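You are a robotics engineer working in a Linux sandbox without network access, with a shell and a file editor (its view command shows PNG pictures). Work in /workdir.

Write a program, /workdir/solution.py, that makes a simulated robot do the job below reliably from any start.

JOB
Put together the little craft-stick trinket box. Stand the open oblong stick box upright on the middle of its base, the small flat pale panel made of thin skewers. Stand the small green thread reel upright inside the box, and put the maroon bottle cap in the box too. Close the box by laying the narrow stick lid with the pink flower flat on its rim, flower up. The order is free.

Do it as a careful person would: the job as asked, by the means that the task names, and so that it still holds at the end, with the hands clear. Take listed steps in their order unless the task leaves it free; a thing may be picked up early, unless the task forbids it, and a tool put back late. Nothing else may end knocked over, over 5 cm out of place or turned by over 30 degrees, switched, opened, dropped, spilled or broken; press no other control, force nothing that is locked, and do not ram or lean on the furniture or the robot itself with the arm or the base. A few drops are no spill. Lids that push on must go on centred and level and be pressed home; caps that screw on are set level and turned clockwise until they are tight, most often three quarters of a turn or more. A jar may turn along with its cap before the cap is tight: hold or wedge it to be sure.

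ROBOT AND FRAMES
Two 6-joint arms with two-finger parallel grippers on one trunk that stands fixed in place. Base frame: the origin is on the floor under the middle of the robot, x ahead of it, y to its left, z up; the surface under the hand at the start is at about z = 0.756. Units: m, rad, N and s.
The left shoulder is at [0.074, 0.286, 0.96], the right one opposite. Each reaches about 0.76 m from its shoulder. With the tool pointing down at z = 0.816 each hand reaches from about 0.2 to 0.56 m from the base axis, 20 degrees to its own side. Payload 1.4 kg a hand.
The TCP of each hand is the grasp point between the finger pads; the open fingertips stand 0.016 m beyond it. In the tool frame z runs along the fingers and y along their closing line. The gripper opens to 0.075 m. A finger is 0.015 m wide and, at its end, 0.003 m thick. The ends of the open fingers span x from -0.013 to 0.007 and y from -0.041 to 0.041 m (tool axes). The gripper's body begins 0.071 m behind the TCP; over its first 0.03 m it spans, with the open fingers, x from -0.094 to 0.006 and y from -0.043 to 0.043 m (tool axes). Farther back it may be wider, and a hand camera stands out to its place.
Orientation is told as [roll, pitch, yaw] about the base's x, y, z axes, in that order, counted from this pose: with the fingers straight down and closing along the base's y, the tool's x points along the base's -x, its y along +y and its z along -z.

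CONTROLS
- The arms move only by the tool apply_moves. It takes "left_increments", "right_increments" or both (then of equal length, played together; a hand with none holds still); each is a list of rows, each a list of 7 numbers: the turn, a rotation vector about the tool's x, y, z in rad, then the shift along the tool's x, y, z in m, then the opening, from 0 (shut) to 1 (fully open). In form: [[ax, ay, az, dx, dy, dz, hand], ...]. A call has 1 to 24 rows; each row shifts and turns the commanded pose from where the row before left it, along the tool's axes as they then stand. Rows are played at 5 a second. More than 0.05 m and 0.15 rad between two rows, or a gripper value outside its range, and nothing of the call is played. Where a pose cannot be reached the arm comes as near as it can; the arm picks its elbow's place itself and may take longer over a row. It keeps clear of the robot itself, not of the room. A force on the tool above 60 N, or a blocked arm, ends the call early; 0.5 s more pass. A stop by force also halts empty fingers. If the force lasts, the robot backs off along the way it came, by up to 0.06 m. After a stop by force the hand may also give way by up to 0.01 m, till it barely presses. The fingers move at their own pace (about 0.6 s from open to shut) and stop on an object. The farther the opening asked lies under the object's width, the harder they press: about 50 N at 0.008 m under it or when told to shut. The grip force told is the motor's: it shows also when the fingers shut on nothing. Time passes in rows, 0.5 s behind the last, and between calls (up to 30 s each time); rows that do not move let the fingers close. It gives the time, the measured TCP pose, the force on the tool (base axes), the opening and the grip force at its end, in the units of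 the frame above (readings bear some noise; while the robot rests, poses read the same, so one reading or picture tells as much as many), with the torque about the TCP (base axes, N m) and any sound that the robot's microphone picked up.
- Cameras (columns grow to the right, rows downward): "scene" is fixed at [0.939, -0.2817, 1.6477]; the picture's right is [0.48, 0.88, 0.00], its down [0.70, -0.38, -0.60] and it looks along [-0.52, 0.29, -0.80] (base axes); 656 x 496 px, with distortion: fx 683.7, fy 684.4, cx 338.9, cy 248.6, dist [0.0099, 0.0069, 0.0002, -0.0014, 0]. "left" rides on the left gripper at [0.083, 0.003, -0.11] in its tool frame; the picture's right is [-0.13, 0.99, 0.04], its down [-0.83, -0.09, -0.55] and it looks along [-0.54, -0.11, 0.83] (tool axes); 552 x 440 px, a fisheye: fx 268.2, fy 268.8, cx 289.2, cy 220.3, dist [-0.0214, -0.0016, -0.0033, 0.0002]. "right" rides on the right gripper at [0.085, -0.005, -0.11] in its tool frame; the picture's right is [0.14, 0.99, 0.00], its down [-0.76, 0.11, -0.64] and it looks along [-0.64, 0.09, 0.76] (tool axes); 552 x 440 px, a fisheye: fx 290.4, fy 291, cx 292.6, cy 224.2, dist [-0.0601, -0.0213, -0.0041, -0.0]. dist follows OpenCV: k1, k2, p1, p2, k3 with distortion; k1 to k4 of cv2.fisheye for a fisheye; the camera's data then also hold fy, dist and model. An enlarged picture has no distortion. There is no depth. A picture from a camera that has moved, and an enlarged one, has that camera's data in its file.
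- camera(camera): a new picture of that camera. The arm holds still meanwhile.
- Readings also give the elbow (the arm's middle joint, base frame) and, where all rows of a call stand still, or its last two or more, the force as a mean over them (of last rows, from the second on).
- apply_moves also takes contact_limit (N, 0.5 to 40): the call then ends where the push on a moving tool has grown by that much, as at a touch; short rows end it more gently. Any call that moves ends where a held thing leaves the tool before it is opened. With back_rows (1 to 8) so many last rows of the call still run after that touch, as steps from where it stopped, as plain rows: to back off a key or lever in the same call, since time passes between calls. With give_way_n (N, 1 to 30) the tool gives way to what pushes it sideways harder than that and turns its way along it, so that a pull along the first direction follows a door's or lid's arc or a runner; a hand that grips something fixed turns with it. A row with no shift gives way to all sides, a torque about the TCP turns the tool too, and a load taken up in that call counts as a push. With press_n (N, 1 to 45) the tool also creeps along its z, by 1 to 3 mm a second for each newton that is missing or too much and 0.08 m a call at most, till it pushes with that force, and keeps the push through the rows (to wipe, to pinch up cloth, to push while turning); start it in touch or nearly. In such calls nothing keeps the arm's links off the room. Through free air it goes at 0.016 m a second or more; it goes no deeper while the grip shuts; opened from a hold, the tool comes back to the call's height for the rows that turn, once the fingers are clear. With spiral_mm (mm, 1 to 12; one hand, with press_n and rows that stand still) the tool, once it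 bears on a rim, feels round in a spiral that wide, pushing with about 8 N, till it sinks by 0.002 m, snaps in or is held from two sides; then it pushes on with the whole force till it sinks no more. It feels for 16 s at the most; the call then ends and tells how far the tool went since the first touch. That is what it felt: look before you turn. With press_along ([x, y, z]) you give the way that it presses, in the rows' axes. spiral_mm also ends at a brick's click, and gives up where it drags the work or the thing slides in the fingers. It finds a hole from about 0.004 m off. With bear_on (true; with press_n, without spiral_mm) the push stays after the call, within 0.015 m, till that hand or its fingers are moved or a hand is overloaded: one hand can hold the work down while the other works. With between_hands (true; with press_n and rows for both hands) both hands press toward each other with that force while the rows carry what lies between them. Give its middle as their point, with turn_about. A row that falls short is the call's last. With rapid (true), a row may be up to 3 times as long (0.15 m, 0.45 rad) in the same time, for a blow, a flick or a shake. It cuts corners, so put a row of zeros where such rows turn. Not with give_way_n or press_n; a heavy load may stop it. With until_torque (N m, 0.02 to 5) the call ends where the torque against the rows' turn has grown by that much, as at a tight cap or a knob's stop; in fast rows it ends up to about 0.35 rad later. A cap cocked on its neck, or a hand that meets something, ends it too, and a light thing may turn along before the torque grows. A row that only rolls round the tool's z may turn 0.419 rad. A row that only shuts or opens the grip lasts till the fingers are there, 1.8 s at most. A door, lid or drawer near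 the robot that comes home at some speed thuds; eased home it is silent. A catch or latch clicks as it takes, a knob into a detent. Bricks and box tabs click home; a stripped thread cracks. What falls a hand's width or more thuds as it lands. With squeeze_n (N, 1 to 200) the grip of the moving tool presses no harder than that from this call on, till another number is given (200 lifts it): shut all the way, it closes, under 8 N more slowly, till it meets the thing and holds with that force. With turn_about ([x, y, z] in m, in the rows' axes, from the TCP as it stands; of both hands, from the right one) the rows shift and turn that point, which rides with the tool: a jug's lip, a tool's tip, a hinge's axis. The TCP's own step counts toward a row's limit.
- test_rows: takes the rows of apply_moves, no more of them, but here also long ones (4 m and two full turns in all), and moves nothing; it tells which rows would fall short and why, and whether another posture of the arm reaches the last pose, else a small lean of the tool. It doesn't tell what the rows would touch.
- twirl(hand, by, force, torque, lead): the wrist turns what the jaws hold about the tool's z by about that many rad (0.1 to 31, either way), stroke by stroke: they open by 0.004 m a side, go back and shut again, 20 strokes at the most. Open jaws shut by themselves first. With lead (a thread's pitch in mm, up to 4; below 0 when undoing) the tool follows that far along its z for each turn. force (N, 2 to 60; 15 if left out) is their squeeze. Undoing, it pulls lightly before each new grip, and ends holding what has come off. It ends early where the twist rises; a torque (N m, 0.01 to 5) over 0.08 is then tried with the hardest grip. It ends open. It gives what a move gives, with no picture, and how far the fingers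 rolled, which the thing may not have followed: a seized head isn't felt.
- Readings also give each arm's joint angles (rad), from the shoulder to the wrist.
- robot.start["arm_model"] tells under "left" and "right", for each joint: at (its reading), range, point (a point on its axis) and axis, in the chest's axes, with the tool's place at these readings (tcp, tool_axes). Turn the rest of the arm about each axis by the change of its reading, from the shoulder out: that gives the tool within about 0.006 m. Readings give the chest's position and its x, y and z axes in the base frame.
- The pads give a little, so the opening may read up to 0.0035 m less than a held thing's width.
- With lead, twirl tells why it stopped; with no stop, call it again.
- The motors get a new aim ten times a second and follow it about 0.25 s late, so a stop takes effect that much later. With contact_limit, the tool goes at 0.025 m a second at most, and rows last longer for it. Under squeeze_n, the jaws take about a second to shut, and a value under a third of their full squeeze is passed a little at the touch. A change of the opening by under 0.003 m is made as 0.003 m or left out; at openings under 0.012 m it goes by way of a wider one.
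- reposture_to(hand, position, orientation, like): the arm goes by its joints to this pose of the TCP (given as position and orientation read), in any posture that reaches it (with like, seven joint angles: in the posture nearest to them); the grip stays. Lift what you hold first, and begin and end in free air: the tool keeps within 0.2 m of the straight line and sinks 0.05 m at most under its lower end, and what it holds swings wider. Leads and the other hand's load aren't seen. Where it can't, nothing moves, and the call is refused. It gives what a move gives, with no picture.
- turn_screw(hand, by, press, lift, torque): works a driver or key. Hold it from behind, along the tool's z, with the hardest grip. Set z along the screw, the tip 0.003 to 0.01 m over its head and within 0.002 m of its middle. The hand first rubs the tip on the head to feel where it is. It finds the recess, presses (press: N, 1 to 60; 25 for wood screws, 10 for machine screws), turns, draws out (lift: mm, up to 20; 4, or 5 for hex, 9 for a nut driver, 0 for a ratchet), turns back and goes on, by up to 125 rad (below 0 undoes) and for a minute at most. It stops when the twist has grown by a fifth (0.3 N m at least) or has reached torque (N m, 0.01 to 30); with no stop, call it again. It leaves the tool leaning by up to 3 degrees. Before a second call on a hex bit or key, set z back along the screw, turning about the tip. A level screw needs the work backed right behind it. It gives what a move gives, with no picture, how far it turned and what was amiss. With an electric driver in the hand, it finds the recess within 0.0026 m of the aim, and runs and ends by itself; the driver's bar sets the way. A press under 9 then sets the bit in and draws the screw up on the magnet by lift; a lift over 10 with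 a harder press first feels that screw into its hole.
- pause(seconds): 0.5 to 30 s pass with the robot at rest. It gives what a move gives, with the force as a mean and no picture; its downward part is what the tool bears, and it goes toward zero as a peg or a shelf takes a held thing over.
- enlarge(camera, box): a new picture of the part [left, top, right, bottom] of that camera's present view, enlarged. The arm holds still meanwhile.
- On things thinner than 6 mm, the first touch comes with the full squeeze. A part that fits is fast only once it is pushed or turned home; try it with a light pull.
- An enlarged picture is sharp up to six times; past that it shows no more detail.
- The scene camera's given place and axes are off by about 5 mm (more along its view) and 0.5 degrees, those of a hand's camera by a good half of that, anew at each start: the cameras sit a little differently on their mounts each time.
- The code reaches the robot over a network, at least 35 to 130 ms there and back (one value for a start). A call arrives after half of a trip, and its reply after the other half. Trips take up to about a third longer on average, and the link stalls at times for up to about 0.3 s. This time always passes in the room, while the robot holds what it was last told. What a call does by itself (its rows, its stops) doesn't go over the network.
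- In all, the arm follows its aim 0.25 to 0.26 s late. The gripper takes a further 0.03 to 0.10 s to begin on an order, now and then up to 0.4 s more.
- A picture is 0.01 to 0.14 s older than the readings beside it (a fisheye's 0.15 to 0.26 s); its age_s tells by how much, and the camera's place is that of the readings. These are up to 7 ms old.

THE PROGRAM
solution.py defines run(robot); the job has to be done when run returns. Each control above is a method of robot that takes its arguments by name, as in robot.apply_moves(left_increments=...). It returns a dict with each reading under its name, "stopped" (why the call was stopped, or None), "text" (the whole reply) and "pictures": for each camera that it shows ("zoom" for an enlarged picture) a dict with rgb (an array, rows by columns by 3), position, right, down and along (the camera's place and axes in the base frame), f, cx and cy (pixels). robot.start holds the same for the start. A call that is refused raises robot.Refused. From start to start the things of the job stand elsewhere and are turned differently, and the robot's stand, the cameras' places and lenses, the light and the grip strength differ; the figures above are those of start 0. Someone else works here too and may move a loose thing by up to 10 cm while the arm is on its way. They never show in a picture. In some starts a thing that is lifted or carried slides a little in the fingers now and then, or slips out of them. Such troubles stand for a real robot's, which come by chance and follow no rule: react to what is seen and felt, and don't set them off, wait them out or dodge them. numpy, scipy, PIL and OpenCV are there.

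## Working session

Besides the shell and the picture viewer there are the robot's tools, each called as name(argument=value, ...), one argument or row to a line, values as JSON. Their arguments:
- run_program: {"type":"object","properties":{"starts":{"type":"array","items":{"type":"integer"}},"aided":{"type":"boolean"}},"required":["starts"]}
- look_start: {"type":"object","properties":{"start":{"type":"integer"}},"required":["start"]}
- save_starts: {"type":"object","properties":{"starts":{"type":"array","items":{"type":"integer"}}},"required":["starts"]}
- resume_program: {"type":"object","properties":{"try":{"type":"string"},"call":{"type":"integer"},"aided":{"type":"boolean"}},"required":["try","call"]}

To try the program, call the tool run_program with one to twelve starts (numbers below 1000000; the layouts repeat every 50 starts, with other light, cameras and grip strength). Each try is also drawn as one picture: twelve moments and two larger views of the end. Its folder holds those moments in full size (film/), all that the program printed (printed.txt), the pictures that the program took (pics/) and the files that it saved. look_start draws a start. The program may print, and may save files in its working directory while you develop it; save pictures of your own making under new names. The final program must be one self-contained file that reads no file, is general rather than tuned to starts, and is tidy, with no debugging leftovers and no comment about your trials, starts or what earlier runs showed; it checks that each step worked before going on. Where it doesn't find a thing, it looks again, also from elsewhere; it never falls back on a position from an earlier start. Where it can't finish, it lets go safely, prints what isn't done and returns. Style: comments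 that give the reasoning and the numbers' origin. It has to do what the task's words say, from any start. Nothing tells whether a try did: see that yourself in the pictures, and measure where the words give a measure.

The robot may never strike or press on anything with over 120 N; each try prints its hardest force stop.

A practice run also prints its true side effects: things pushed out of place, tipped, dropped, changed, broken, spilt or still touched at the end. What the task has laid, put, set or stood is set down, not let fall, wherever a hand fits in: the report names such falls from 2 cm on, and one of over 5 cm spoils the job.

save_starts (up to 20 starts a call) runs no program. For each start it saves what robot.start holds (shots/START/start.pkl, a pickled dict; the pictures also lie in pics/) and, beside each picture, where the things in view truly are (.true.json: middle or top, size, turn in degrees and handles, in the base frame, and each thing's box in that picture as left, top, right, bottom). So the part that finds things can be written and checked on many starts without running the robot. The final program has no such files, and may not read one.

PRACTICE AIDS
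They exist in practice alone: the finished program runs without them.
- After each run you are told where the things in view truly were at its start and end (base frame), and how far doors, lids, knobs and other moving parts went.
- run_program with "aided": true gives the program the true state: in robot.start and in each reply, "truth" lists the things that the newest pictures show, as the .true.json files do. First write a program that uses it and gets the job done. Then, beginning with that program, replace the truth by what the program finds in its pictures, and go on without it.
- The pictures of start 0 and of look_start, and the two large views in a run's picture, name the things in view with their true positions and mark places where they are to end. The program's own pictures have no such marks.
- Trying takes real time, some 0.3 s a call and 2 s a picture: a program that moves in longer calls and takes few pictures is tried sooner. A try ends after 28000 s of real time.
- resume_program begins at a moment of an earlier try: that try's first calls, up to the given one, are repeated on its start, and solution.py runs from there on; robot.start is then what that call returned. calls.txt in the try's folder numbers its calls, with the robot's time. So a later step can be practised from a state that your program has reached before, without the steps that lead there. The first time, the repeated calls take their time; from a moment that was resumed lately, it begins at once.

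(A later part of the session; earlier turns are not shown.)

```bash
cd /workdir && cat src/e_plan.py; cat dev/replay.py; cat dev/dbg.py dev/wrap.py
```

```text
# ---------------------------------------------------------------- ways to hold and to put each thing

TURNS = np.arange(0, 360, 15) * DEG
LEANS = np.array([0, 10, 20, 30, 35, 40, 45]) * DEG
# Firm enough for things of 3 to 30 g, and far from denting them (N).
SQUEEZE = {BOX: 25, LID: 18, REEL: 15, FALLEN_REEL: 15, CAP: 12}
# How much the fingers open to let go; in the box there is little room for it.
RELEASE = {BOX: 9 * MM, LID: 12 * MM, REEL: 4 * MM, FALLEN_REEL: 16 * MM, CAP: 7 * MM}


class Grip:
    """The hand's pose in the thing's frame, the gap to come with, the width held, and a cost."""

    def __init__(self, kind, point, yaw, lean, gap, width, cost):
        self.kind, self.hand = kind, hand_pose(np.array(point) * MM, yaw, lean)
        self.tip, self.gap, self.width = point[2] * MM, gap * MM, width * MM
        # The camera looks down at 57 degrees less the lean, and under 20 it hardly tells distance.
        self.cost = cost + (lean / (36 * DEG)) ** 8


def box_grips():
    """By one wall, with the fingertips clear of what is inside, or across the whole box."""
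    grips = []
    for a, b in sides(list((np.array(BOX_OUTSIDE) + BOX_INSIDE) / 2)):
        yaw, long = np.arctan2(*(b - a)[::-1]), np.linalg.norm(b - a) > 70
        for share in (0.3, 0.5, 0.7) if long else (0.5,):
            grips += [Grip("wall", (*(a + share * (b - a)), 33), yaw + back, lean, 24, 8.7, 0.5 + abs(share - 0.5))
                      for back in (0, np.pi) for lean in LEANS]
    return grips + [Grip("across", (x, 0, 28), back, lean, 75, 65.2 + 0.115 * x, abs(x) / 50)
                    for x in (-25, 0) for back in (0, np.pi) for lean in LEANS]


def lid_grips():
    """By the flower, like a knob, or by the plate's long edges. The flower slopes across the
    lid, so it holds only while the fingers close within 40 degrees of the lid's length. At the
    edges the fingertips are on the table, as near to the heavy end as they can be without
    touching the flower, which begins at x = 12 and is 28 high."""
    grips = []
    for lean in LEANS:
        grips += [Grip("flower", (*FLOWER, 8), (side + off) * DEG, lean, 56, 36, 1.5 * (off / 40) ** 2)
                  for side in (90, 270) for off in (0, -20, 20, -40, 40)]
        for yaw, spill in ((0, 7 + 28 * np.tan(max(42 * DEG - lean, 0))), (np.pi, 5 + 28 * np.tan(lean))):
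            for x in sorted({min(10 - spill, -4), -30}):
                grips.append(Grip("edges", (x, 0, 0), yaw, lean, 58, 40.3 + 0.11 * x, 0.5 - x / 40 + 2 * lean))
    return grips


def fallen_reel_grips():
    """Round its middle, so that a change of lean tips it up, or by the top of its flanges."""
    leans = np.arange(-30, 41, 10) * DEG
    return ([Grip("round", (0, 0, 12), back, lean, gap, 30, cost)
             for back in (0, np.pi) for lean in leans for gap, cost in ((48, 0), (35, 3))]
            + [Grip("flanges", (0, 0, 23), side * DEG, lean, gap, 19.5, cost)
               for side in (90, 270) for lean in leans for gap, cost in ((34, 0), (26, 1))])


GRIPS = {
    BOX: box_grips(),
    LID: lid_grips(),
    FALLEN_REEL: fallen_reel_grips(),
    # The box is too narrow for whole fingers, so the reel is held by its top 7 mm (with a narrow
    # gap to take it from the box), and the cap by its wall unless it lies upside down.
    REEL: [Grip("round", (0, 0, 13), 0, lean, gap, 31.5, cost) for lean in LEANS for gap, cost in ((48, 0), (38, 2))],
    CAP: [Grip("wall", (0, side * 16.5, 3), 0, lean, 16, 3.3, 0) for lean in LEANS for side in (-1, 1)]
    + [Grip("round", (0, 0, 6), 0, lean, 50, 34, 2) for lean in LEANS],
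}


def crowding(hands, gap, give=0.0):
    """Cost of hand poses (in the box's frame) by the room left between the fingers and the
    walls. With `give`, fingers may nudge the light box aside by that much."""
    points = carried(hands, finger_points(gap, range(0, 48, 2)))
    room = -(points @ BOX_WELL[:, :3].T + BOX_WELL[:, 3]).max(-1)
    room = np.where(points[..., 2] < BOX_TOP * MM, room, 1).min(-1)
    return ramp(room, 4 * MM, 0) ** 2 + 2 * (1 - room / (1.2 * MM)).clip(0) + NEVER * (room < -give)


class Goal:
    """Where a thing is to go: a choice of poses, with costs, in the frame of what it is put on."""

    def __init__(self, base, poses, costs=0.0, inside=False):
        self.base, self.poses, self.costs, self.inside = base, np.array(poses), np.zeros(len(poses)) + costs, inside

    def costs_with(self, hand, gap, give=0.0):
        """Cost of each pose with the hand at this pose in the thing's frame."""
        return self.costs + (crowding(self.poses @ hand, gap, give) if self.inside else 0)


def in_box(x, most):
    """On the floor, or some mm over it where the fingers could not open any lower."""
    choices = [(yaw, up) for yaw in range(0, 360, 10) for up in range(0, most + 1, 3)]
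    return Goal(BOX, [flat(x * MM, 0, (BOX_FLOOR + up) * MM, yaw * DEG) for yaw, up in choices],
                [up / 6 + (up / 9) ** 2 for _, up in choices], inside=True)


def lengthwise(base, height, offs, costs, reversed_cost):
    return Goal(base, [flat(0, 0, height * MM, (end + off) * DEG) for end in (0, 180) for off in offs],
                np.r_[costs, np.add(costs, reversed_cost)])


# The box is 77 long inside: the cap (35) goes in the narrow end and the reel (32) in the wide one,
# where the fingers fit beside it. The box's feet only just fit on the panel and the lid only rests
# on the short rim sticks, so both go lengthwise; a few degrees off are allowed where reach is short.
GOALS = {
    CAP: in_box(-19.5, 30),
    REEL: in_box(19.5, 15),
    BOX: lengthwise(PANEL, PANEL_TOP, (0, -4, 4, -7, 7), (0, 0.8, 0.8, 2.5, 2.5), 0),
    LID: lengthwise(BOX, BOX_SEAT, (0, -4, 4), (0, 1.5, 1.5), 0.5),
}
LEVEL = 4 * DEG  # what tilts more than this does not lie flat


def skew(thing, base):
    return abs(wrap(yaw_of(thing) - yaw_of(base), np.pi))


def stands_on(box, panel, ease=1.0):
    """The box's feet are all on the panel while it is within 1 cm of the middle and 14 degrees of lengthwise."""
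    return apart(box, panel) < ease * 8 * MM and skew(box, panel) < ease * 11 * DEG and tilt_of(box) < LEVEL


def closes(lid, box, ease=1.0):
    """The lid overlaps each short rim stick by 11 mm, so within 7 to 9 mm of the middle it lies safely."""
    return apart(lid, box) < ease * 7 * MM and skew(lid, box) < ease * 10 * DEG and tilt_of(lid) < 1.5 * LEVEL


def over(thing, place, point):
    """Whether a point lies over the thing's footprint."""
    faces = thing.solids[0]
    return bool((faces[:, :3] @ np.r_[apply(inv(place), point)[:2], MM] + faces[:, 3] < 0).all())


# ---------------------------------------------------------------- the table

class Ground:
    """How high things stand on the table, from one scene picture. What is not paper is taken as
    an obstacle: narrow ones are low, like the peg; wide ones reach as high as the picture allows."""

    CELL, CORNER, SHAPE = 4 * MM, np.array([0.25, -0.7]), (160, 350)

    def __init__(self, picture, places, first_places):
        self.places, self.first_places, self.cache = dict(places), first_places, {}
        grid = np.dstack([np.indices(self.SHAPE).transpose(1, 2, 0) * self.CELL + self.CORNER,
                          np.full(self.SHAPE, TABLE_LEVEL)])

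        def covered(height):
            pixels = picture.project(apply(inv(picture.pose), grid + UP * height))
            return ~picture.shows(pixels, 0) | (sample(picture.maps["paper"], pixels) < 0.5)

        foot = covered(0)
        for thing, place in places.items():
            for faces in thing.solids:
                foot &= ~hidden(apply(inv(place), picture.pose[:3, 3]), apply(inv(place), grid), faces, 8 * MM)
        narrow, wide = (cv2.morphologyEx(foot.astype(np.uint8), cv2.MORPH_OPEN, disc) > 0
                        for disc in (np.ones((2, 2)), self.disc(14 * MM)))
        # What shows before a good stretch of paper has begun is the floor, not something on the table.
        wide &= np.cumsum(~foot, axis=0) * self.CELL > 0.15
        self.clutter = np.where(narrow, 15 * MM, 0).astype(np.float32)
        for height in np.arange(20, 110, 10) * MM:
            self.clutter[wide] = height
            wide &= covered(height)

    def update(self, thing, place):
        self.places[thing], self.cache = place, {}

    def disc(self, radius):
        size = 2 * round(radius / self.CELL) + 1
        return cv2.getStructuringElement(cv2.MORPH_ELLIPSE, (size, size))

    def height_at(self, points, margin, without):
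        """The highest obstacle within `margin` of each point."""
        if (margin, without) not in self.cache:
            heights = self.clutter.copy()
            for thing, place in self.places.items():
                for part in thing.body if thing not in without else ():
                    corners = apply(place, part)
                    cells = ((corners[:, :2] - self.CORNER) / self.CELL).round().astype(np.int32)
                    patch = cv2.fillConvexPoly(np.zeros_like(heights), cv2.convexHull(cells[:, ::-1].copy()), 1.0)
                    heights = np.maximum(heights, patch * np.float32(corners[:, 2].max() - TABLE_LEVEL))
            self.cache[margin, without] = cv2.dilate(heights, self.disc(margin))
        cells = ((points[..., :2] - self.CORNER) / self.CELL).round().astype(int).clip(0, np.array(self.SHAPE) - 1)
        return self.cache[margin, without][cells[..., 0], cells[..., 1]]

    def overlap(self, hands, points, margin, without):
        """How far the hand (`points`, tool axes) would have to rise to pass over all obstacles."""
        spots = carried(hands, points)
        heights = self.height_at(spots, margin, without)
        return np.where(heights > 0, heights + TABLE_LEVEL - spots[..., 2], -1).max(-1)

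    def free_spots(self, thing):
        """Places with room for the thing, with a cost for tight ones. Pale floor looks like
        paper, so they keep between and behind the places where the things first lay."""
        known = np.vstack([apply(place, other.corners)[:, :2]
                           for other, place in {**self.places, **self.first_places}.items()])
        edges = ConvexHull(np.vstack([known, known + (0.1, 0)])).equations
        points = np.mgrid[0.3:0.7:0.02, -0.4:0.4:0.02].reshape(2, -1).T
        points = points[(points @ edges[:, :2].T + edges[:, 2]).max(1) < -15 * MM]
        spots = np.array([flat(*point, TABLE_LEVEL, yaw) for point in points for yaw in TURNS]).reshape(-1, 4, 4)
        cover = carried(spots, thing.footprint)
        beyond = (cover[..., :2] @ edges[:, :2].T + edges[:, 2]).max((1, 2))
        cost = 4 * ramp(beyond, 0, 25 * MM) ** 2 + NEVER * (beyond > 25 * MM)
        for margin, price in ((12, NEVER), (20, 3), (28, 1), (44, 0.3)):
            cost += price * (self.height_at(cover, margin * MM, (thing,)).max(1) > 0)
        return spots[cost < NEVER], cost[cost < NEVER]

    def stances(self, arm, hands, gap, without):
        """Cost of working at these hand poses, by the arm's stretch, the room round the hand and the view."""
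        # Palm and camera keep off the table, and the fingers close along a level line.
        lowest = (hands[..., 2, :3] @ hand_points(gap)[-9:].T).min(-1) + hands[..., 2, 3] - TABLE_LEVEL
        cost = arm.strain(hands) + 8 * ramp(lowest, 32 * MM, 12 * MM) ** 2
        cost += NEVER * ((lowest < 12 * MM) | (np.abs(hands[..., 2, 1]) > 0.5))
        able = cost < NEVER
        for margin, price in ((4, 10), (12, 2), (24, 0.5)):
            overlap = self.overlap(hands[able], hand_points(gap), margin * MM, without)
            cost[able] += price * ramp(overlap, -6 * MM, 6 * MM)
        cost[able] += 2 * ramp(self.overlap(hands[able], SIGHT_LINE, 4 * MM, without), -5 * MM, 15 * MM)
        return cost


# ---------------------------------------------------------------- choosing the next move

Move = namedtuple("Move", "cost thing arm grip place goal")


class Planner:
    """Chooses arm, grip and place by their costs. A thing that no one grip can take to its
    goal is first set down where another grip or the other hand can."""

    HANDLING = 2.5  # the cost of one more pick and put

    def __init__(self, arms, ground, places, failures):
        self.arms, self.ground, self.places, self.failures = arms, ground, places, failures

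    def handling(self, thing):
        """Costs as [arm, grip] of a pick and put. A move that has failed is soon varied, and a
        kind of grip that has failed is given up after two tries."""
        return np.array([[self.HANDLING + grip.cost + 0.4 * self.failures[arm, grip] ** 2
                          + 6 * self.failures[thing, grip.kind] ** 2 for grip in GRIPS[thing]] for arm in self.arms])

    def holding(self, thing, places, without=()):
        """Costs as [place, arm, grip] of holding the thing at the places."""
        return np.stack([np.stack([self.ground.stances(arm, places @ grip.hand, grip.gap, (thing, *without))
                                   for grip in GRIPS[thing]], -1) for arm in self.arms], 1)

    def putting(self, thing, places, goal):
        """Costs as [place, arm, grip] of the thing's best pose on a base that stands at the places."""
        cost = np.full((len(places), len(self.arms), len(GRIPS[thing])), NEVER)
        for k, grip in enumerate(GRIPS[thing]):
            gap = grip.width + RELEASE[thing]
            own = goal.costs_with(grip.hand, gap)
            best = [p for p in np.argsort(own)[:20] if own[p] < NEVER]
            for a, arm in enumerate(self.arms if best else ()):
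                hands = places[:, None] @ (goal.poses[best] @ grip.hand)
                cost[:, a, k] = (self.ground.stances(arm, hands, gap, (thing, goal.base)) + own[best]).min(1)
        return cost

    def taking(self, thing):
        """The ways the thing may count as turned where it is, and the costs of taking it there."""
        place, box = self.places[thing], self.places[BOX]
        places = np.array([place] if thing.spin else [place @ flat(0, 0, 0, yaw) for yaw in TURNS])
        on_box = thing is not BOX and over(BOX, box, place[:3, 3])
        cost = self.holding(thing, places, (BOX,) * on_box) + self.handling(thing)
        for k, grip in enumerate(GRIPS[thing] if on_box else ()):
            cost[:, :, k] += crowding(inv(box) @ places @ grip.hand, grip.gap, 8 * MM)[:, None]
        return places, cost

    def finishing(self, thing):
        return self.putting(thing, self.places[GOALS[thing].base][None], GOALS[thing])[0]

    def stopovers(self, thing, start):
        """Free spots with their [spot, arm, grip] costs of getting there and of leaving again."""
        spots, tight = self.ground.free_spots(thing)
        stance = leave = self.holding(thing, spots)
        if not thing.spin:
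            same = (np.abs(spots[:, None, :2, 3] - spots[:, :2, 3]) < MM).all(-1)
            leave = np.array([stance[row].min(0) for row in same]).reshape(stance.shape)
        return spots, start + stance + tight[:, None, None], leave + self.handling(thing)

    def choose(self, thing, places, source, options):
        total, costs, goal = min(options, key=lambda option: option[0])
        a, k = np.unravel_index(costs.argmin(), costs.shape)
        return Move(total, thing, self.arms[a], GRIPS[thing][k], places[source[:, a, k].argmin()], goal)

    def move(self, thing, aside=False):
        """The best move toward the thing's goal or, with `aside`, out of the way."""
        places, source = self.taking(thing)
        start, end = source.min(0), self.finishing(thing)
        options = [((start + end).min() + NEVER * aside, start + end, GOALS[thing])]
        if options[0][0] > 2 * self.HANDLING + start.min():
            spots, there, leave = self.stopovers(thing, start)
            totals = there.min((1, 2), initial=NEVER) + (leave + end).min((1, 2), initial=NEVER)
            options += [(totals[s], there[s], Goal(None, spots[s:s + 1])) for s in np.argsort(totals)[:1]]
        return self.choose(thing, places, source, options)

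    def move_to_stand_up(self):
        """A fallen reel is set down on the edge of one flange, tipped so far (over 32 degrees)
        that it comes to stand. Where there is no room for that grip it is first laid down elsewhere."""
        places, source = self.taking(FALLEN_REEL)
        spots, tight = self.ground.free_spots(FALLEN_REEL)
        tight = 2 * tight + 3 * np.linalg.norm(spots[:, :2, 3] - places[0, :2, 3], axis=1)
        few, options = np.argsort(tight)[:1000], [(NEVER, source[0], None)]
        for angle, extra in ((0, 2 * self.HANDLING), (-60, 0), (60, 0), (-50, 1.5), (50, 1.5)):
            tipped = pose(R=turn((0, angle * DEG, 0))) @ pose(-UP * 16 * MM)
            ends = spots[few] @ raised(tipped, -apply(tipped, FALLEN_REEL.corners)[:, 2].min())
            there = source[0] + self.holding(FALLEN_REEL, ends) + tight[few, None, None] + extra
            options += [(cost.min(), cost, Goal(None, [end])) for cost, end in zip(there, ends)]
        return self.choose(FALLEN_REEL, places, source, options)

    def move_to_fill(self, things):
        """The next move toward having these things in the box. Fingers fit in it only at a few
        angles, so the box is first taken to wherever filling it and going on is easiest."""
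        starts = {thing: self.taking(thing)[1].min(0) for thing in things}

        def via(start, end):
            direct = (start + end).min((-1, -2))
            return np.minimum(direct, start.min((-1, -2)) + 2 * self.HANDLING + end.min((-1, -2)))

        def filling(boxes):
            return sum(via(starts[thing], self.putting(thing, boxes, GOALS[thing])) for thing in things)

        places, source = self.taking(BOX)
        end, panel = self.finishing(BOX), self.places[PANEL]
        stay = filling(places)[0] + (0 if stands_on(places[0], panel) else via(source[0], end))
        options = [(NEVER, source[0], None)]
        if stay > (len(things) + 1) * self.HANDLING and all(start.min() < NEVER for start in starts.values()):
            spots, there, leave = self.stopovers(BOX, source[0])
            few = np.argsort(there.min((1, 2), initial=NEVER) + via(leave, end))[:600]
            totals = there[few].min((1, 2), initial=NEVER) + via(leave[few], end) + filling(spots[few])
            options += [(total, there[s], Goal(None, spots[s:s + 1])) for total, s in zip(totals, few)]
            if not any(apart(self.places[thing], panel) < PANEL.radius for thing in things):
                for seat, extra in zip(GOALS[BOX].poses, GOALS[BOX].costs):
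                    there = source[0] + self.putting(BOX, panel[None], Goal(PANEL, [seat], extra))[0]
                    options.append((there.min() + filling((panel @ seat)[None])[0], there, Goal(PANEL, [seat])))
        best = self.choose(BOX, places, source, options)
        note("fill plan: stay", round(stay, 1), "move", round(best.cost, 1))
        return best if best.cost < min(stay - 1, NEVER) else self.move(things[0])


exec(open('/workdir/dev/lib.py').read())
def load(path):
    d=json.load(open(path[:-4]+'.json'));d['rgb']=cv2.imread(path)[...,::-1].copy();return d
def index(run):
    return {(round(j['f'],1),round(j['cx'],1),round(j['cy'],1),tuple(np.round(j['position'],4))):f[:-5]+'.png' for f in sorted(glob.glob(f'/workdir/runs/{run}/pics/*.json')) for j in [json.load(open(f))] if 'f' in j}
def fits(run):
    """n -> record with picture loader"""
    F=pickle.load(open(f'/workdir/runs/{run}/fits.pkl','rb'));files=sorted(glob.glob(f'/workdir/runs/{run}/pics/*_zoom.json'),key=lambda f:int(os.path.basename(f).split('_')[0]))
    calls=sorted({r['data']['call'] for r in F.values()});J=[json.load(open(f)) for f in files];k=0;m={}
    for c in calls:
        d=next(r['data'] for r in F.values() if r['data']['call']==c)
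        while abs(J[k]['cx']-d['cx'])>.2 or abs(J[k]['cy']-d['cy'])>.2 or np.abs(np.subtract(J[k]['position'],d['position'])).max()>2e-4: k+=1
        m[c]=files[k][:-5]+'.png';k+=1
    for r in F.values(): r['path']=m[r['data']['call']]
    return F
class FakeScene:
    def __init__(s,run,n):
        fs=sorted(glob.glob(f'/workdir/runs/{run}/pics/*.png'),key=lambda f:int(os.path.basename(f).split('_')[0]))
        i=fs.index(f'/workdir/runs/{run}/pics/{n:03d}_scene.png');s.w=Picture(load(fs[i]));s.z=[]
        for f in fs[i+1:]:
            d=load(f)
            if 'zoom' not in f or np.linalg.norm(d['position']-s.w.pose[:3,3])>.01: break
            s.z.append(Picture(d))
    def whole(s): return s.w
    def close_up(s,points,margin):
        return min(s.z,key=lambda p:-p.shows(p.project(points),10).mean()*1000+np.linalg.norm(p.project(points).mean(0)-p.size/2))
np.set_printoptions(linewidth=200,suppress=True,precision=1)
TN={'stick box':('box',flat(.0016,-.0022,0,3*DEG)),'skewer panel':('panel',flat(-.0006,0,0,86.5*DEG)),'flower lid':('lid',flat(-.001,.0015,0,-6*DEG)),'green thread reel':('reel',np.eye(4)),'maroon bottle cap':('cap',np.eye(4)),'clamping peg':('peg',np.eye(4))}
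def truths(L):
    return {TN[t['name']][0]:flat(*t['centre'][:2],t['foot_top_z'][0],t['yaw']*DEG)@TN[t['name']][1] for t in L if 'centre' in t and t['name'] in TN}
def overlay(pic,items,blockers=(),im=None):
    im=pic.data['rgb'].copy() if im is None else im
    for outline,M in items:
        e=Edges(pic,outline,M,1.2*MM,blockers);r=e.misfit(M)
        for p,o,w,rr in zip(pic.project(apply(M,e.points)),e.visible,e.weight,r):
            if o: cv2.circle(im,tuple(int(v) for v in p*8),12,(0,0,255) if w>0.5 and abs(rr)<max(0.6*MM,e.pixel) else (255,0,0),-1,cv2.LINE_AA,3)
    return im
def sheet(ims,path,cols=4,size=(480,480)):
    ims=[cv2.resize(i,size,interpolation=cv2.INTER_AREA) for i in ims];ims+=[ims[0]*0]*(-len(ims)%cols)
    cv2.imwrite(path,np.vstack([np.hstack(ims[i:i+cols]) for i in range(0,len(ims),cols)])[...,::-1])
def note(*a,**k):
    if not os.environ.get('QUIET'): print(*a)
THINGS = BOX, PANEL, LID, REEL, CAP
import pickle,os,json,time
LOG=dict(n=0,truth={},calls=0,ims=[],robot=None,clock=0,lines=[])
def note(*a,picture=None,items=(),blockers=(),truth=None,places=None,inbox=None,trial=None):
    if places is not None:
        for t,p in places.items(): note('survey',t.name,truth=(None,t,p))
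        return
    if inbox is not None and inbox.name in LOG['truth']: a=a+('true',(inv(LOG['truth']['box'])@LOG['truth'][inbox.name])[:3,3]*1e3)
    s=' '.join(str(x) for x in a)
    if picture is not None:
        LOG['n']+=1;s+=f' #{LOG["n"]}'
        if trial: LOG.setdefault('fits',{})[LOG['n']]=dict(data={k:v for k,v in picture.data.items() if k!='rgb'},trial=trial,blockers=blockers,args=a,truth=dict(LOG['truth']))
        cv2.imwrite(f'v{LOG["n"]:03d}.jpg',overlay(picture,items,blockers)[...,::-1],[cv2.IMWRITE_JPEG_QUALITY,80])
    if truth is not None and truth[1].name in LOG['truth']:
        arm,th,P=truth;t=LOG['truth'][th.name];s+=f' | true {t[:3,3]*1e3} yaw {yaw_of(t)/DEG:.0f} tilt {LOG.get("tilt",{}).get(th.name)} err {(P[:3,3]-t[:3,3])*1e3} esttilt {tilt_of(P)/DEG:.1f}'
    LOG['lines'].append(f'[{LOG["calls"]} {LOG["clock"]:.0f}s] '+s)
class Spy:
    def __init__(s,robot): s.r=robot;s.start=robot.start;s.Refused=robot.Refused;s.see(robot.start)
    def see(s,r):
        if r.get('truth'):
            LOG['truth'].update(truths(r['truth']));LOG.setdefault('tilt',{}).update({TN[t['name']][0]:t.get('tilt') for t in r['truth'] if t['name'] in TN and 'centre' in t})
        LOG['clock']=r.get('clock',LOG['clock'])
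    def __getattr__(s,name):
        def call(**k):
            r=getattr(s.r,name)(**k);LOG['calls']+=1;s.see(r)
            for p in r.get('pictures',{}).values(): p['call']=LOG['calls'];p['cam']=k.get('camera')
            if name=='apply_moves' and ('short' in r['text'] or r['stopped'] or 'sound' in r['text'].lower()): note('TEXT',r['text'].split('\n')[0][:300],[l for l in r['text'].split('\n') if 'sound' in l.lower()])
            return r
        return call
_run=run
_print=print
def print(*a):
    note('PRINT',*a)
    if not str(a[0]).startswith('Looking'): _print(*a)
def run(robot):
    try: _run(Spy(robot))
    except SystemExit: note('EXIT')
    except Exception:
        import traceback;print('CRASH',' / '.join(traceback.format_exc().split('\n')[-5:]))
    finally: open('log.txt','w').write('\n'.join(LOG['lines'])+'\n');pickle.dump(LOG.get('fits'),open('fits.pkl','wb'))
```

```bash
cd /workdir && cat dev/lib.py; ls runs/053_start49/pics | grep png | tr '\n' ' '; sed -n 85,200p src/a_head.py; cat src/b_vision.py
```

```text
import glob,pickle,json,time,sys,os
for _f in sorted(glob.glob('/workdir/src/[a-y]_*.py')): exec(compile(open(_f).read(),_f,'exec'))
exec(open('/workdir/dev/dbg.py').read())
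000_left.png 000_right.png 000_scene.png 004_scene.png 005_zoom.png 006_zoom.png 007_zoom.png 008_zoom.png 009_zoom.png 010_zoom.png 011_zoom.png 013_zoom.png 014_zoom.png 015_zoom.png 016_zoom.png 017_zoom.png 020_zoom.png 021_right.png 022_zoom.png 024_zoom.png 026_zoom.png 028_zoom.png 031_zoom.png 033_zoom.png 035_zoom.png 037_zoom.png 039_zoom.png 042_zoom.png 046_zoom.png 049_zoom.png 050_right.png 051_zoom.png 053_zoom.png 054_right.png 055_zoom.png 059_zoom.png 060_zoom.png 061_zoom.png 064_zoom.png 065_zoom.png 067_zoom.png 068_zoom.png 070_zoom.png 071_zoom.png 073_zoom.png 074_zoom.png 077_zoom.png 078_zoom.png 080_zoom.png 081_zoom.png 083_zoom.png 084_zoom.png 086_zoom.png 087_zoom.png 090_zoom.png 091_zoom.png 103_scene.png 104_zoom.png 105_zoom.png 106_zoom.png 107_zoom.png 108_zoom.png 109_zoom.png 110_zoom.png 111_zoom.png 112_zoom.png 113_zoom.png 115_zoom.png 116_zoom.png 117_scene.png 118_zoom.png 119_zoom.png 120_zoom.png 121_zoom.png 122_zoom.png 123_zoom.png 124_zoom.png 125_zoom.png 126_zoom.png 127_zoom.png 129_zoom.png     return pose(T[:3, 3] + UP * height, T[:3, :3])


def yaw_of(T):
    return np.arctan2(T[1, 0] - T[0, 1], T[0, 0] + T[1, 1])


def tilt_of(T):
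    return np.arccos(np.clip(T[2, 2], -1, 1))


def levelled(T):
    return flat(*T[:3, 3], yaw_of(T))


def apart(A, B):
    return np.linalg.norm(A[:2, 3] - B[:2, 3])


def wrap(angle, period=2 * np.pi):
    return (angle + period / 2) % period - period / 2


def ramp(value, low, high):
    return np.clip((value - low) / (high - low), 0, 1)


# ---------------------------------------------------------------- pictures

class Picture:
    """A camera picture, white-balanced on the paper that covers the table, with its colour maps."""

    def __init__(self, data):
        self.data, self.f = data, data["f"]
        axes = np.c_[data["right"], data["down"], data["along"]]
        self.pose = pose(data["position"], Rotation.from_matrix(axes).as_matrix())
        self.size = np.array(data["rgb"].shape[1::-1])
        self.rgb = (data["rgb"] / self.paper_white(data["rgb"])).astype(np.float32)
        r, g, b = np.moveaxis(self.rgb, 2, 0)
        light = self.rgb.mean(2)
        level = light + 0.1
        colour = np.ptp(self.rgb, axis=2) / level
        # Differences over the light level hardly change in a shadow. Shaded paper keeps over
        # 0.4 of its light and under 0.2 of colour; the palest wood has 0.26 of colour.
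        self.maps = {
            "yellow": (r + g) / 2 - b,
            "wood": ((r + g) / 2 - b) / level,
            "green": (g - r) / level + 0.3 * (1 - light),
            "red": (r + b / 2 - 1.5 * g) / level + 0.3 * (1 - light),
            "pink": (r + b / 2 - 1.5 * g) / level,
            "dark": 1 - light,
            "paper": ramp(light, 0.3, 0.45) * ramp(colour, 0.3, 0.18),
        }

    def paper_white(self, rgb):
        """The usual colour of what is pale and light. In a view of the whole scene only the work
        area counts, since the arms are whiter than the paper."""
        spots = self.project(apply(inv(self.pose), WORK_AREA))
        columns, rows = spots[self.shows(spots)].astype(int).T
        overview = self.data.get("model") != "fisheye" and len(rows) > len(spots) / 2
        pixels = (rgb[rows, columns] if overview else rgb[::4, ::4].reshape(-1, 3)).astype(np.float32) + 1
        light = pixels.mean(1)
        pale = (pixels.max(1) < 1.35 * pixels.min(1)) & (light > 60)
        if pale.sum() < 50:
            return np.full(3, 220.0)
        return np.median(pixels[pale & (light >= np.percentile(light[pale], 60))], axis=0)

    def project(self, points):
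        """Pixels of points given in the camera's axes."""
        x, y, z = np.moveaxis(points, -1, 0)
        dist = self.data.get("dist")
        if self.data.get("model") == "fisheye":
            r = np.hypot(x, y) + 1e-12
            angle = np.minimum(np.arctan2(r, z), 1.45)
            scale = angle * np.polyval(np.r_[dist[::-1], 1], angle ** 2) / r
            x, y = x * scale, y * scale
        else:
            x, y = x / np.maximum(z, MM), y / np.maximum(z, MM)
            if dist is not None:
                k1, k2, p1, p2, k3 = dist
                r2 = np.minimum(x * x + y * y, 1)
                scale = 1 + r2 * (k1 + r2 * (k2 + r2 * k3))
                x, y = (x * scale + 2 * p1 * x * y + p2 * (r2 + 2 * x * x),
                        y * scale + 2 * p2 * x * y + p1 * (r2 + 2 * y * y))
        return np.stack([self.data["cx"] + self.f * x, self.data["cy"] + self.data.get("fy", self.f) * y], -1)

    def shows(self, pixels, border=4):
        return ((pixels > border) & (pixels < self.size - 1 - border)).all(-1)


def sample(image, pixels):
    return cv2.remap(image, pixels.astype(np.float32), None, cv2.INTER_LINEAR, borderMode=cv2.BORDER_REPLICATE)


# ---------------------------------------------------------------- outlines of the things

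def stroke(a, b, out, colour, count, trim=0.0, drop=0.0):
    """Outline points from a to b (mm), each as (near, far, out, along, colour). `out` points
    away from the thing. An upright side shows its foot (`near`, lower by `drop`) as the outline
    where it faces the camera, and its top (`far`) where it faces away."""
    a, b = np.array(a, float), np.array(b, float)
    length = np.linalg.norm(b - a)
    along = (b - a) / length
    return [(a + along * s - UP * drop, a + along * s, out, along, colour)
            for s in np.linspace(trim, length - trim, count)]


def line(a, b, low, high, colour, count, trim=0.0):
    """The level edge of an upright side, the thing on its left."""
    out = np.cross(np.r_[b, 0] - np.r_[a, 0], UP)
    return stroke((*a, high), (*b, high), out / np.linalg.norm(out), colour, count, trim, high - low)


def arc(centre, radius, low, high, colour, count, span=(0, 360), taper=0.0):
    angles = np.linspace(*span, count, endpoint=span[1] - span[0] < 360) * DEG
    return [((*(centre + (radius - taper) * n), low), (*(centre + radius * n), high), (*n, 0), (-n[1], n[0], 0), colour)
            for n in np.c_[np.cos(angles), np.sin(angles)]]


def ring(centre, radius, height, count):
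    return [edge[1] for edge in arc(centre, radius, height, height, None, count)]


def prism(corners, low, high):
    return [(x, y, z) for x, y, *_ in corners for z in (low, high)]


def solid(points):
    """The faces of the convex body round these points (mm)."""
    return np.unique(ConvexHull(np.array(points, float) * MM).equations.round(9), axis=0)


def hidden(eye, points, faces, margin=0.0):
    """Which points a convex body hides from the eye."""
    slope = (points - eye) @ faces[:, :3].T
    meet = (margin - faces[:, :3] @ eye - faces[:, 3]) / np.where(np.abs(slope) < 1e-12, 1e-12, slope)
    return np.where(slope < 0, meet, 0).max(-1).clip(0) < np.where(slope < 0, 1, meet).min(-1).clip(None, 1)


class Outline:
    """Edges of a thing in its own frame, with those of its parts that can hide them. `sheet`
    holds the edges of a thin sheet over those parts, which shows only from 15 degrees above it."""

    def __init__(self, edges, parts=(), sheet=()):
        near, far, self.normal, self.along, self.colour = map(np.array, zip(*edges, *sheet))
        self.near, self.far, self.parts, self.thin = near * MM, far * MM, parts, slice(len(edges), None)

    def seen_from(self, eye):
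        """The outline's points, each with its outward direction and its direction along the edge."""
        side = self.far - self.near
        outward = self.normal - UP * ((side * self.normal).sum(1) / np.maximum(side[:, 2], 1e-9))[:, None]
        facing = ((eye - self.near) * outward).sum(1) > 0
        return np.where(facing[:, None], self.near, self.far), self.normal, self.along

    def in_view(self, seen, blockers, margin=2 * MM):
        """Which edge points nothing hides; `seen` and the blockers' poses are in the camera's axes."""
        eye = inv(seen)[:3, 3]
        points = self.seen_from(eye)[0]
        clear = np.ones(len(points), bool)
        for faces in self.parts:
            clear &= ~hidden(eye, points, faces)
        rays, upward = eye - points[self.thin], np.cross(self.normal[self.thin], self.along[self.thin])
        clear[self.thin] = (rays * upward).sum(1) > np.sin(15 * DEG) * np.linalg.norm(rays, axis=1)
        for place, faces in blockers:
            clear &= ~hidden(inv(place)[:3, 3], apply(inv(place) @ seen, points), faces, margin)
        return clear


class LyingSpool(Outline):
    """The outline of a spool that lies along x is made anew for each eye: of each flange the
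    half that stands against the background, and the two lines where the view grazes the thread."""

    def __init__(self, flange, thread, length, colour):
        self.shape = flange, thread, length / 2, colour
        super().__init__(self.edges(UP))

    def edges(self, eye):
        flange, thread, half, colour = self.shape
        x, y, z = eye / MM - UP * flange
        graze, edges = np.arccos(thread / max(np.hypot(y, z), flange)), []
        for end in (-1, 1):
            rim = np.linspace(graze, 2 * np.pi - graze, 20) if end * x > half else np.linspace(-graze, graze, 20)
            out, *spokes = ((0, np.sin(a), np.cos(a)) for a in np.arctan2(y, z) + np.r_[end * graze, rim[1:-1]])
            middle = UP * flange + thread * np.array(out)
            edges += stroke(middle - (half, 0, 0), middle + (half, 0, 0), out, colour, 8, 3.5)
            for spoke in np.array(spokes):
                point = (end * half, 0, flange) + flange * spoke
                edges.append((point, point, ((end, 0, 0) + spoke) / np.sqrt(2), np.cross(spoke, (1, 0, 0)), colour))
        return edges

    def seen_from(self, eye):
        return Outline(self.edges(eye)).seen_from(eye)


# ---------------------------------------------------------------- finding an outline in a picture

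def search(picture, thing, view, rest, extent, blockers, on_paper, cell=2 * MM, count=3):
    """The best poses, with their scores, of a thing that lies as high and as slanted as the pose
    `rest`, within +-extent of it and turned any way. `view` leads to the camera's axes. The picture
    is redrawn from above at each height at which the thing has edges, so that trying a place is
    only a shift of these drawings."""
    plane, pad = levelled(rest), int(np.ceil((thing.radius + 16 * MM) / cell))
    slant, seen = inv(plane) @ rest, view @ plane
    nx, ny = (int(e / cell) for e in extent)
    grid = np.stack(np.meshgrid(np.arange(-nx - pad, nx + pad + 1), np.arange(-ny - pad, ny + pad + 1),
                                [0], indexing="ij"), -1)[:, :, 0] * cell
    blur = max(0.5, 0.4 * cell * picture.f / np.linalg.norm(seen[:3, 3]))
    layers, drawings = {}, {}

    def colour_at(colour, point):
        level = round(point[2] / cell)
        if level not in layers:
            points = apply(seen, grid + UP * level * cell)
            pixels = picture.project(points)
            layers[level] = pixels, picture.shows(pixels)
            for place, faces in blockers:
                layers[level][1][hidden(inv(place)[:3, 3], apply(inv(place), points), faces, 3 * MM)] = False
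        if (colour, level) not in drawings:
            pixels, shown = layers[level]
            values = sample(cv2.GaussianBlur(picture.maps[colour], (0, 0), blur), pixels)
            drawings[colour, level] = np.where(shown, values, np.float32("nan"))
        i, j = np.round(point[:2] / cell).astype(int) + pad
        return drawings[colour, level][i:i + 2 * nx + 1, j:j + 2 * ny + 1]

    # What is hidden (NaN) counts neither much for nor much against a place. The edges and each
    # group of patches are factors of the score, so none of them can make up for another.
    scores, outline = [], thing.outline if on_paper else thing.marks
    for yaw in thing.yaws:
        spin = flat(0, 0, 0, yaw) @ slant
        points, normals, _ = outline.seen_from(inv(seen @ spin)[:3, 3])
        use = np.flatnonzero(outline.in_view(seen @ spin, ()))[::2]
        score = np.zeros((2 * nx + 1, 2 * ny + 1), np.float32)
        for point, out, colour in zip(apply(spin, points[use]), apply(spin, normals[use]), outline.colour[use]):
            step = colour_at(colour, point - 3 * MM * out) - colour_at(colour, point + 3 * MM * out)
            score += np.where(np.isnan(step), 0.3, np.clip(step / 0.16, -1, 1)) / len(use)
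        for colour, none, full, points in thing.patches:
            if on_paper or colour != "paper":
                values = np.array([colour_at(colour, point) for point in apply(spin, np.array(points) * MM)])
                score *= np.where(np.isnan(values), 0.7, ramp(values, none, full)).mean(0)
        scores.append(score)
    best, best_yaw, found = np.max(scores, 0), np.argmax(scores, 0), []
    for _ in range(count):
        i, j = np.unravel_index(best.argmax(), best.shape)
        spot = flat((i - nx) * cell, (j - ny) * cell, 0, thing.yaws[best_yaw[i, j]])
        found.append((best[i, j], plane @ spot @ slant))
        best[np.hypot(*np.ogrid[-i:2 * nx + 1 - i, -j:2 * ny + 1 - j]) * cell < 0.6 * thing.radius] = -1
    return [(score, place) for score, place in found if score > 0.15]


class Edges:
    """The colour steps that a picture has within `reach` of an outline."""

    def __init__(self, picture, outline, seen, reach, blockers):
        self.picture, (self.points, *ways) = picture, outline.seen_from(inv(seen)[:3, 3])
        pixels, outside, beside = (picture.project(apply(seen, self.points + 0.1 * MM * way)) for way in (0, *ways))
        along = (beside - pixels) / (np.linalg.norm(beside - pixels, axis=1, keepdims=True) + 1e-12)
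        self.across = np.c_[along[:, 1], -along[:, 0]]
        self.across *= np.sign(((outside - pixels) * self.across).sum(1, keepdims=True))
        self.visible = picture.shows(pixels) & outline.in_view(seen, blockers)
        self.pixel = np.median(np.linalg.norm(apply(seen, self.points), axis=1)) / picture.f

        # The thing's own colour, averaged over half the reach on either side (which evens out
        # the stripes of skewers and sticks), picks the step ...
        width, most = max(2, round(max(1.2 * MM, reach / 2) / self.pixel)), max(3, round(reach / self.pixel))
        offsets = np.arange(-most - width - 3, most + width + 4)
        lanes = [(pixels + k * max(1, 0.4 * MM / self.pixel) * along)[:, None] + offsets[:, None] * self.across[:, None]
                 for k in (-1, 0, 1)]
        profile = np.zeros(lanes[0].shape[:2], np.float32)
        for colour in set(outline.colour):
            own = outline.colour == colour
            profile[own] = np.mean([sample(picture.maps[colour], lane[own]) for lane in lanes], 0)
        step = cv2.filter2D(profile, -1, np.r_[np.ones(width), 0, -np.ones(width)][None] / width)
        rows = np.arange(len(step))
        at = (step * np.exp(-0.5 * (offsets / (1.2 * most)) ** 2) * (np.abs(offsets) <= most)).argmax(1)
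        self.weight = ramp(step[rows, at], 0.04, 0.12) * self.visible

        # ... and the steepest change between the two colours that meet there places it finely.
        at = np.clip(at, width + 3, len(offsets) - width - 4)
        rgb = np.mean([sample(picture.rgb, lane) for lane in lanes], 0)
        blend = np.einsum("nsc,nc->ns", rgb, rgb[rows, at - width] - rgb[rows, at + width])
        slope = cv2.filter2D(blend, -1, np.array([[0.5, 1, 0, -1, -0.5]])).clip(0)
        slope_near = slope * (np.abs(np.arange(len(offsets)) - at[:, None]) <= max(2, width // 2 + 1))
        at = np.clip(slope_near.argmax(1), 1, len(offsets) - 2)
        a, b, c = (slope[rows, at + k] for k in (-1, 0, 1))
        shift = offsets[at] + np.clip(0.5 * (c - a) / np.maximum(2 * b - a - c, 1e-6), -1, 1)
        self.pixels = pixels + shift[:, None] * self.across

    def misfit(self, seen):
        return ((self.picture.project(apply(seen, self.points)) - self.pixels) * self.across).sum(1) * self.pixel


def spread(*sigmas):
    return np.diag(np.square(sigmas))


def fit(picture, outline, view, guess, doubt, blockers=(), reaches=(7, 5, 3, 2, 1.2, 1.2), step=np.zeros(6)):
    """Lays an outline on the picture's edges. `view` leads from the frame of `guess` to the
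    camera's axes; `doubt` is the covariance of the step from the guess to the truth. Returns the
    pose, its covariance and the share of the visible outline that lies on an edge."""
    prior = np.linalg.inv(doubt)
    for reach in np.minimum(np.array(reaches) * MM, MM + 2 * np.sqrt(doubt[0, 0])):
        edges = Edges(picture, outline, view @ nudge(guess, step), reach, blockers)
        misfit, *nearby = (edges.misfit(view @ nudge(guess, step + d)) for d in np.eye(7, 6, -1) * 1e-5)
        slopes = (nearby - misfit).T / 1e-5
        for power in (1, 2, 2, 2):
            trust = (1 + (misfit / max(reach / 4, 0.7 * edges.pixel)) ** 2) ** -power
            weight = edges.weight * trust / max(0.5 * MM, 1.5 * edges.pixel) ** 2
            certainty = slopes.T @ (slopes * weight[:, None]) + prior
            step = step - np.linalg.solve(certainty, slopes.T @ (weight * misfit) + prior @ step)
            misfit = edges.misfit(view @ nudge(guess, step))
    good = (np.abs(misfit) < max(0.6 * MM, edges.pixel)) & (edges.weight > 0.5)
    # A few visible points fit anywhere, so at least 30 % of the outline counts as visible.
    return nudge(guess, step), np.linalg.inv(certainty), good.sum() / max(edges.visible.sum(), 0.3 * len(good))


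def fit_thoroughly(picture, outline, view, guess, doubt, blockers):
    """A fit that explains only a part of the outline may be caught with the rest out of reach of
    its edges, so it is tried again from further along the two ways that this part leaves most open."""
    best = place, after, share = fit(picture, outline, view, guess, doubt, blockers)
    scale = np.repeat([1, np.abs(outline.far).max() / 2], 3)
    ways = np.linalg.eigh(after * np.outer(scale, scale))[1].T / scale
    for way, length in ((-1, 5), (-1, -5), (-1, 11), (-1, -11), (-2, 5), (-2, -5)) if 0.3 < share < 0.85 else ():
        start = step_to(guess, place) + ways[way] * length * MM
        other = fit(picture, outline, view, guess, doubt, blockers, (4, 3, 2, 1.2, 1.2), start)
        if other[2] > max(best[2], share + 0.1, 0.6):
            best = other
    return best


class Camera:
    def __init__(self, robot, name):
        self.robot, self.name = robot, name
        self.lens = Picture(robot.start["pictures"][name])

    def whole(self):
        return Picture(self.robot.camera(camera=self.name)["pictures"][self.name])

    def close_up(self, points, margin):
        """An enlarged picture round these points (camera's axes), with some paper about them."""
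        pixels = self.lens.project(points).clip(0, self.lens.size)
        middle = (pixels.min(0) + pixels.max(0)) / 2
        half = np.ptp(pixels, axis=0).max() / 2 + self.lens.f * margin / np.linalg.norm(points.mean(0))
        half = np.clip(half, self.lens.size[1] / 12, self.lens.size[1] / 2)
        middle = middle.clip(half, self.lens.size - half)
        box = [int(v) for v in np.r_[middle - half, middle + half]]
        return Picture(self.robot.enlarge(camera=self.name, box=box)["pictures"]["zoom"])
```

```bash
cd /workdir && cat src/c_things.py; cat dev/t43.py | head -60
```

```text
# ---------------------------------------------------------------- the things (mm, measured in enlarged pictures)
# Each frame has its origin under the middle of the thing, x along its length and z up.

class Thing:
    """`patches` are points that should have a colour, as (map, none, full, points); `body` is a
    list of point sets whose hulls fill the thing; `spin` is the turn after which it looks alike;
    `marks` is the part of the outline that needs no paper behind it."""

    def __init__(self, name, outline, patches, body, spin, marks=None):
        self.name, self.outline, self.patches, self.spin, self.marks = name, outline, patches, spin, marks or outline
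        self.solids = [solid(part) for part in body]
        self.body = [np.array(part) * MM for part in body]
        self.corners = np.vstack(self.body)
        self.radius, self.height = np.hypot(*self.corners.T[:2]).max(), self.corners[:, 2].max()
        self.yaws = np.arange(0, spin, 8 * DEG) if spin else [0.0]
        grid = np.mgrid[-64:65:8, -64:65:8, 1:2].reshape(3, -1).T * MM
        within = (grid @ self.solids[0][:, :3].T + self.solids[0][:, 3] < 0).all(1)
        self.footprint = np.vstack([self.corners, grid[within]])


def sides(corners):
    return zip(corners, corners[1:] + corners[:1])


# The box is a little wider at its +x end. Its long rim sticks lie on the short ones.
BOX_OUTSIDE = [(-50.5, -29.5), (44.8, -35.0), (49.8, 35.0), (-44.3, 29.7)]
BOX_INSIDE = [(-41.1, -21.5), (37.1, -26.0), (40.7, 25.9), (-36.5, 21.5)]
BOX_FLOOR, BOX_SEAT, BOX_TOP = 9.0, 43.8, 45.3
BOX_WELL = solid(prism(BOX_INSIDE, -100, 200))
BOX_WALLS = [solid(prism(outer + inner, 0, BOX_TOP)) for outer, inner in zip(sides(BOX_OUTSIDE), sides(BOX_INSIDE))]


def make_box():
    edges = []
    for k, (outer, inner) in enumerate(zip(sides(BOX_OUTSIDE), sides(BOX_INSIDE))):
        top, count = (BOX_SEAT, 14) if k % 2 else (BOX_TOP, 22)
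        edges += line(*outer, top - 1.4, top, "yellow", count, 9.5)
        edges += line(*inner[::-1], top - 0.4, top, "yellow", count, 2)
    for x, y in ((-41.0, 25.3), (47.3, 30.3), (-47.5, -25.6), (41.7, -30.5)):
        edges += arc((x, y), 4.5, BOX_TOP - 1.4, BOX_TOP, "yellow", 5, np.array([-50, 50]) + 180 * (x < 0))
    rim = [edge[1] for side in sides(list((np.array(BOX_OUTSIDE) + BOX_INSIDE) / 2))
           for edge in line(*side, BOX_TOP, BOX_TOP, None, 5, 5)]
    inside = [(x, y, BOX_TOP) for x in (-25, 0, 25) for y in (-12, 12)]
    return Thing("box", Outline(edges), [("yellow", 0.15, 0.3, rim), ("paper", 1, 0, inside)],
                 [prism(BOX_OUTSIDE, 0, BOX_TOP)], 2 * np.pi)


PANEL_CORNERS = [(-55.8, 40.0), (-51.5, -39.9), (55.8, -40.0), (51.5, 39.9)]
PANEL_TOP = 7.0


def make_panel():
    edges = []
    # Cross sticks stand out near the ends of the long sides, so those stretches are left out.
    for side, low, high, trim in zip(sides(PANEL_CORNERS), (3.2, 4.6) * 2, (6.0, 5.8) * 2, (4, 16) * 2):
        edges += line(*side, low, high, "wood", 24, trim)
    inside = [(x, y, 6) for x in (-42, -14, 14, 42) for y in (-28, 0, 28)]
    around = [(x, y, 6) for x in (-64, 64) for y in (-25, 0, 25)] + [(x, y, 6) for x in (-35, 0, 35) for y in (-49, 49)]
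    return Thing("panel", Outline(edges), [("wood", 0.1, 0.22, inside), ("paper", 0, 1, around)],
                 [prism(PANEL_CORNERS, 0, PANEL_TOP)], np.pi)


FLOWER = 30.8, 9.1
FLOWER_PLANE = pose((*FLOWER, 18.0), turn((22 * DEG, 0, 0)))


def petals():
    """Five round petals, each without the stretch that a ribbon covers."""
    edges, R = [], FLOWER_PLANE[:3, :3]
    for angle, span in zip(57.7 + 72 * np.arange(5), ((-15, 53), (-60, 60), (-20, 80), (-80, 10), (-80, 25))):
        edges += arc(13.5 * turn(UP * angle * DEG)[:2, 0], 8.3, -0.35, 0.35, "pink", 7, angle + np.array(span))
    return [(*apply(FLOWER_PLANE, [near, far]), R @ out, R @ along, colour) for near, far, out, along, colour in edges]


def make_lid():
    """A plate of sticks 1.7 thick with a pink stripe at either end and a brown disc at the wide
    one; the flower stands over the disc, and a stick lies aslant along the +y side."""
    edges = line((-45, -17.5), (45, -23), 0.1, 1.7, "wood", 26, 9)
    edges += line((45, 22.2), (-45, 17.9), 0.1, 1.7, "wood", 22, 1)
    for across in (-1, -1 / 3, 1 / 3, 1):
        edges += arc((-44.6, 13.3 * across + 0.2), 4.3, 0.1, 1.7, "wood", 5, (130, 230))
        if across > -1:
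            edges += arc((46.5, 18.3 * across - 0.4), 4.3, 0.1, 1.7, "wood", 5, (-50, 50))
    stripes = line((-41.2, -15.5), (-37.6, 19.5), 3.7, 2.8, "pink", 14, 1.2)  # a stick lies on this edge
    for a, b, count in (((-42.2, 20.4), (-44.7, -16.4), 14), ((-37.9, 20.5), (-42.2, 20.7), 3),
                        ((-44.5, -16.7), (-40.5, -17.2), 3), ((-17.1, 7.4), (-20.6, 3.2), 4),
                        ((42.2, -12.5), (40.3, -26.9), 6), ((40.3, -26.7), (46.8, -27.8), 4),
                        ((46.3, -27.5), (48.3, -12.0), 6)):
        stripes += line(a, b, 2.1, 2.4, "pink", count, 1.2)
    flower = [*apply(FLOWER_PLANE, prism(ring((0, 0), 22, 0, 12), 0, 3.3))]
    stick = prism([(-36, 22), (-36, 12), (4, 8), (4, 19)], 2, 7)
    disc = prism(ring((20.8, 1.8), 23.5, 0, 12), 2.5, 4.6)
    plate = prism([(-49, -17.5), (51, -24), (51, 22.2), (-49, 20.5)], 0, 3)
    colours = [("pink", 0.05, 0.2, ring(FLOWER, 12, 19, 10)),
               ("wood", 0.1, 0.25, [(x, y, 2) for x in (-35, -22, -9) for y in (-12, 0)]),
               ("paper", 0, 1, [(x, y, 1) for x in (-40, -15) for y in (-27, 29)])]
    parts = [solid(flower + [(4, 13, 18), (52, 30, 20)]), solid(stick), solid(disc)]
    return Thing("lid", Outline(edges + stripes, parts, petals()), colours, [plate, flower], 2 * np.pi,
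                 Outline(stripes, parts, petals()))


def make_round(name, colour, radius, height, taper):
    """In the box the glossy side of reel and cap mirrors the floor, and only the top stands out."""
    colours = [(colour, 0.2, 0.4, ring((0, 0), 12, height - 2, 12)), ("paper", 0, 1, ring((0, 0), 28, height / 2, 12))]
    whole = Outline(arc((0, 0), radius, 0.2, height - 0.2, colour, 60, taper=taper))
    top = Outline(arc((0, 0), radius, height - 0.6, height - 0.2, colour, 60))
    return Thing(name, whole, colours, [prism(ring((0, 0), radius, 0, 12), 0, height)], 0, top)


def make_fallen_reel():
    colours = [("green", 0.2, 0.4, [(x, y, 16) for x in (-6, 0, 6) for y in (-10, -4, 4, 10)]),
               ("paper", 0, 1, ring((0, 0), 30, 16, 12))]
    body = [(x, y, z) for x in (-10, 10) for y, z, _ in ring((0, 16), 16, 0, 12)]
    return Thing("fallen reel", LyingSpool(16.0, 13.7, 20.0, "green"), colours, [body], np.pi)


BOX, PANEL, LID, FALLEN_REEL = make_box(), make_panel(), make_lid(), make_fallen_reel()
REEL, CAP = make_round("reel", "green", 16.0, 20.0, 0.1), make_round("cap", "red", 17.5, 12.0, 0.9)


def forms(thing):
    """The ways in which a thing may lie."""
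    return (REEL, FALLEN_REEL) if thing is REEL else (thing,)


import re,glob,pickle,numpy as np
out=[]
for d in sorted(glob.glob('runs/0[45][0-9]_start*')):
    if not re.search(r'runs/(041|044|049|050)',d): continue
    F=pickle.load(open(d+'/fits.pkl','rb'));best={};true={}
    for l in open(d+'/log.txt'):
        m=re.search(r'fit (lid|box) (\S+) (\S+).*#(\d+)',l)
        if m and F[int(m[4])]['data'].get('cam')=='scene':
            s=float(m[3])-float(m[2])
            if s>max(best.get(m[1],(0.5,))[0],0.5): best[m[1]]=(s,F[int(m[4])]['trial'][4][2,3]*1e3)
        m=re.search(r'survey (lid|box) \| true \[(.*?)\]',l)
        if m:
            true[m[1]]=float(m[2].split()[2])
            if m[1]=='lid':
                if len(best)==2 and 'box' in true: out.append((true['lid']-true['box'],best['lid'][1]-best['box'][1],d))
                best={};true={}
a=np.array([o[:2] for o in out]);e=a[:,1]-a[:,0]
for name,m in (('low',a[:,0]<10),('high',a[:,0]>=10)): print(name,m.sum(),np.percentile(a[m,1],[0,2,10,50,90,98,100]).round(1))
print([(round(o[0]),round(o[1]),o[2]) for o in out if 10<o[0]<42])
```

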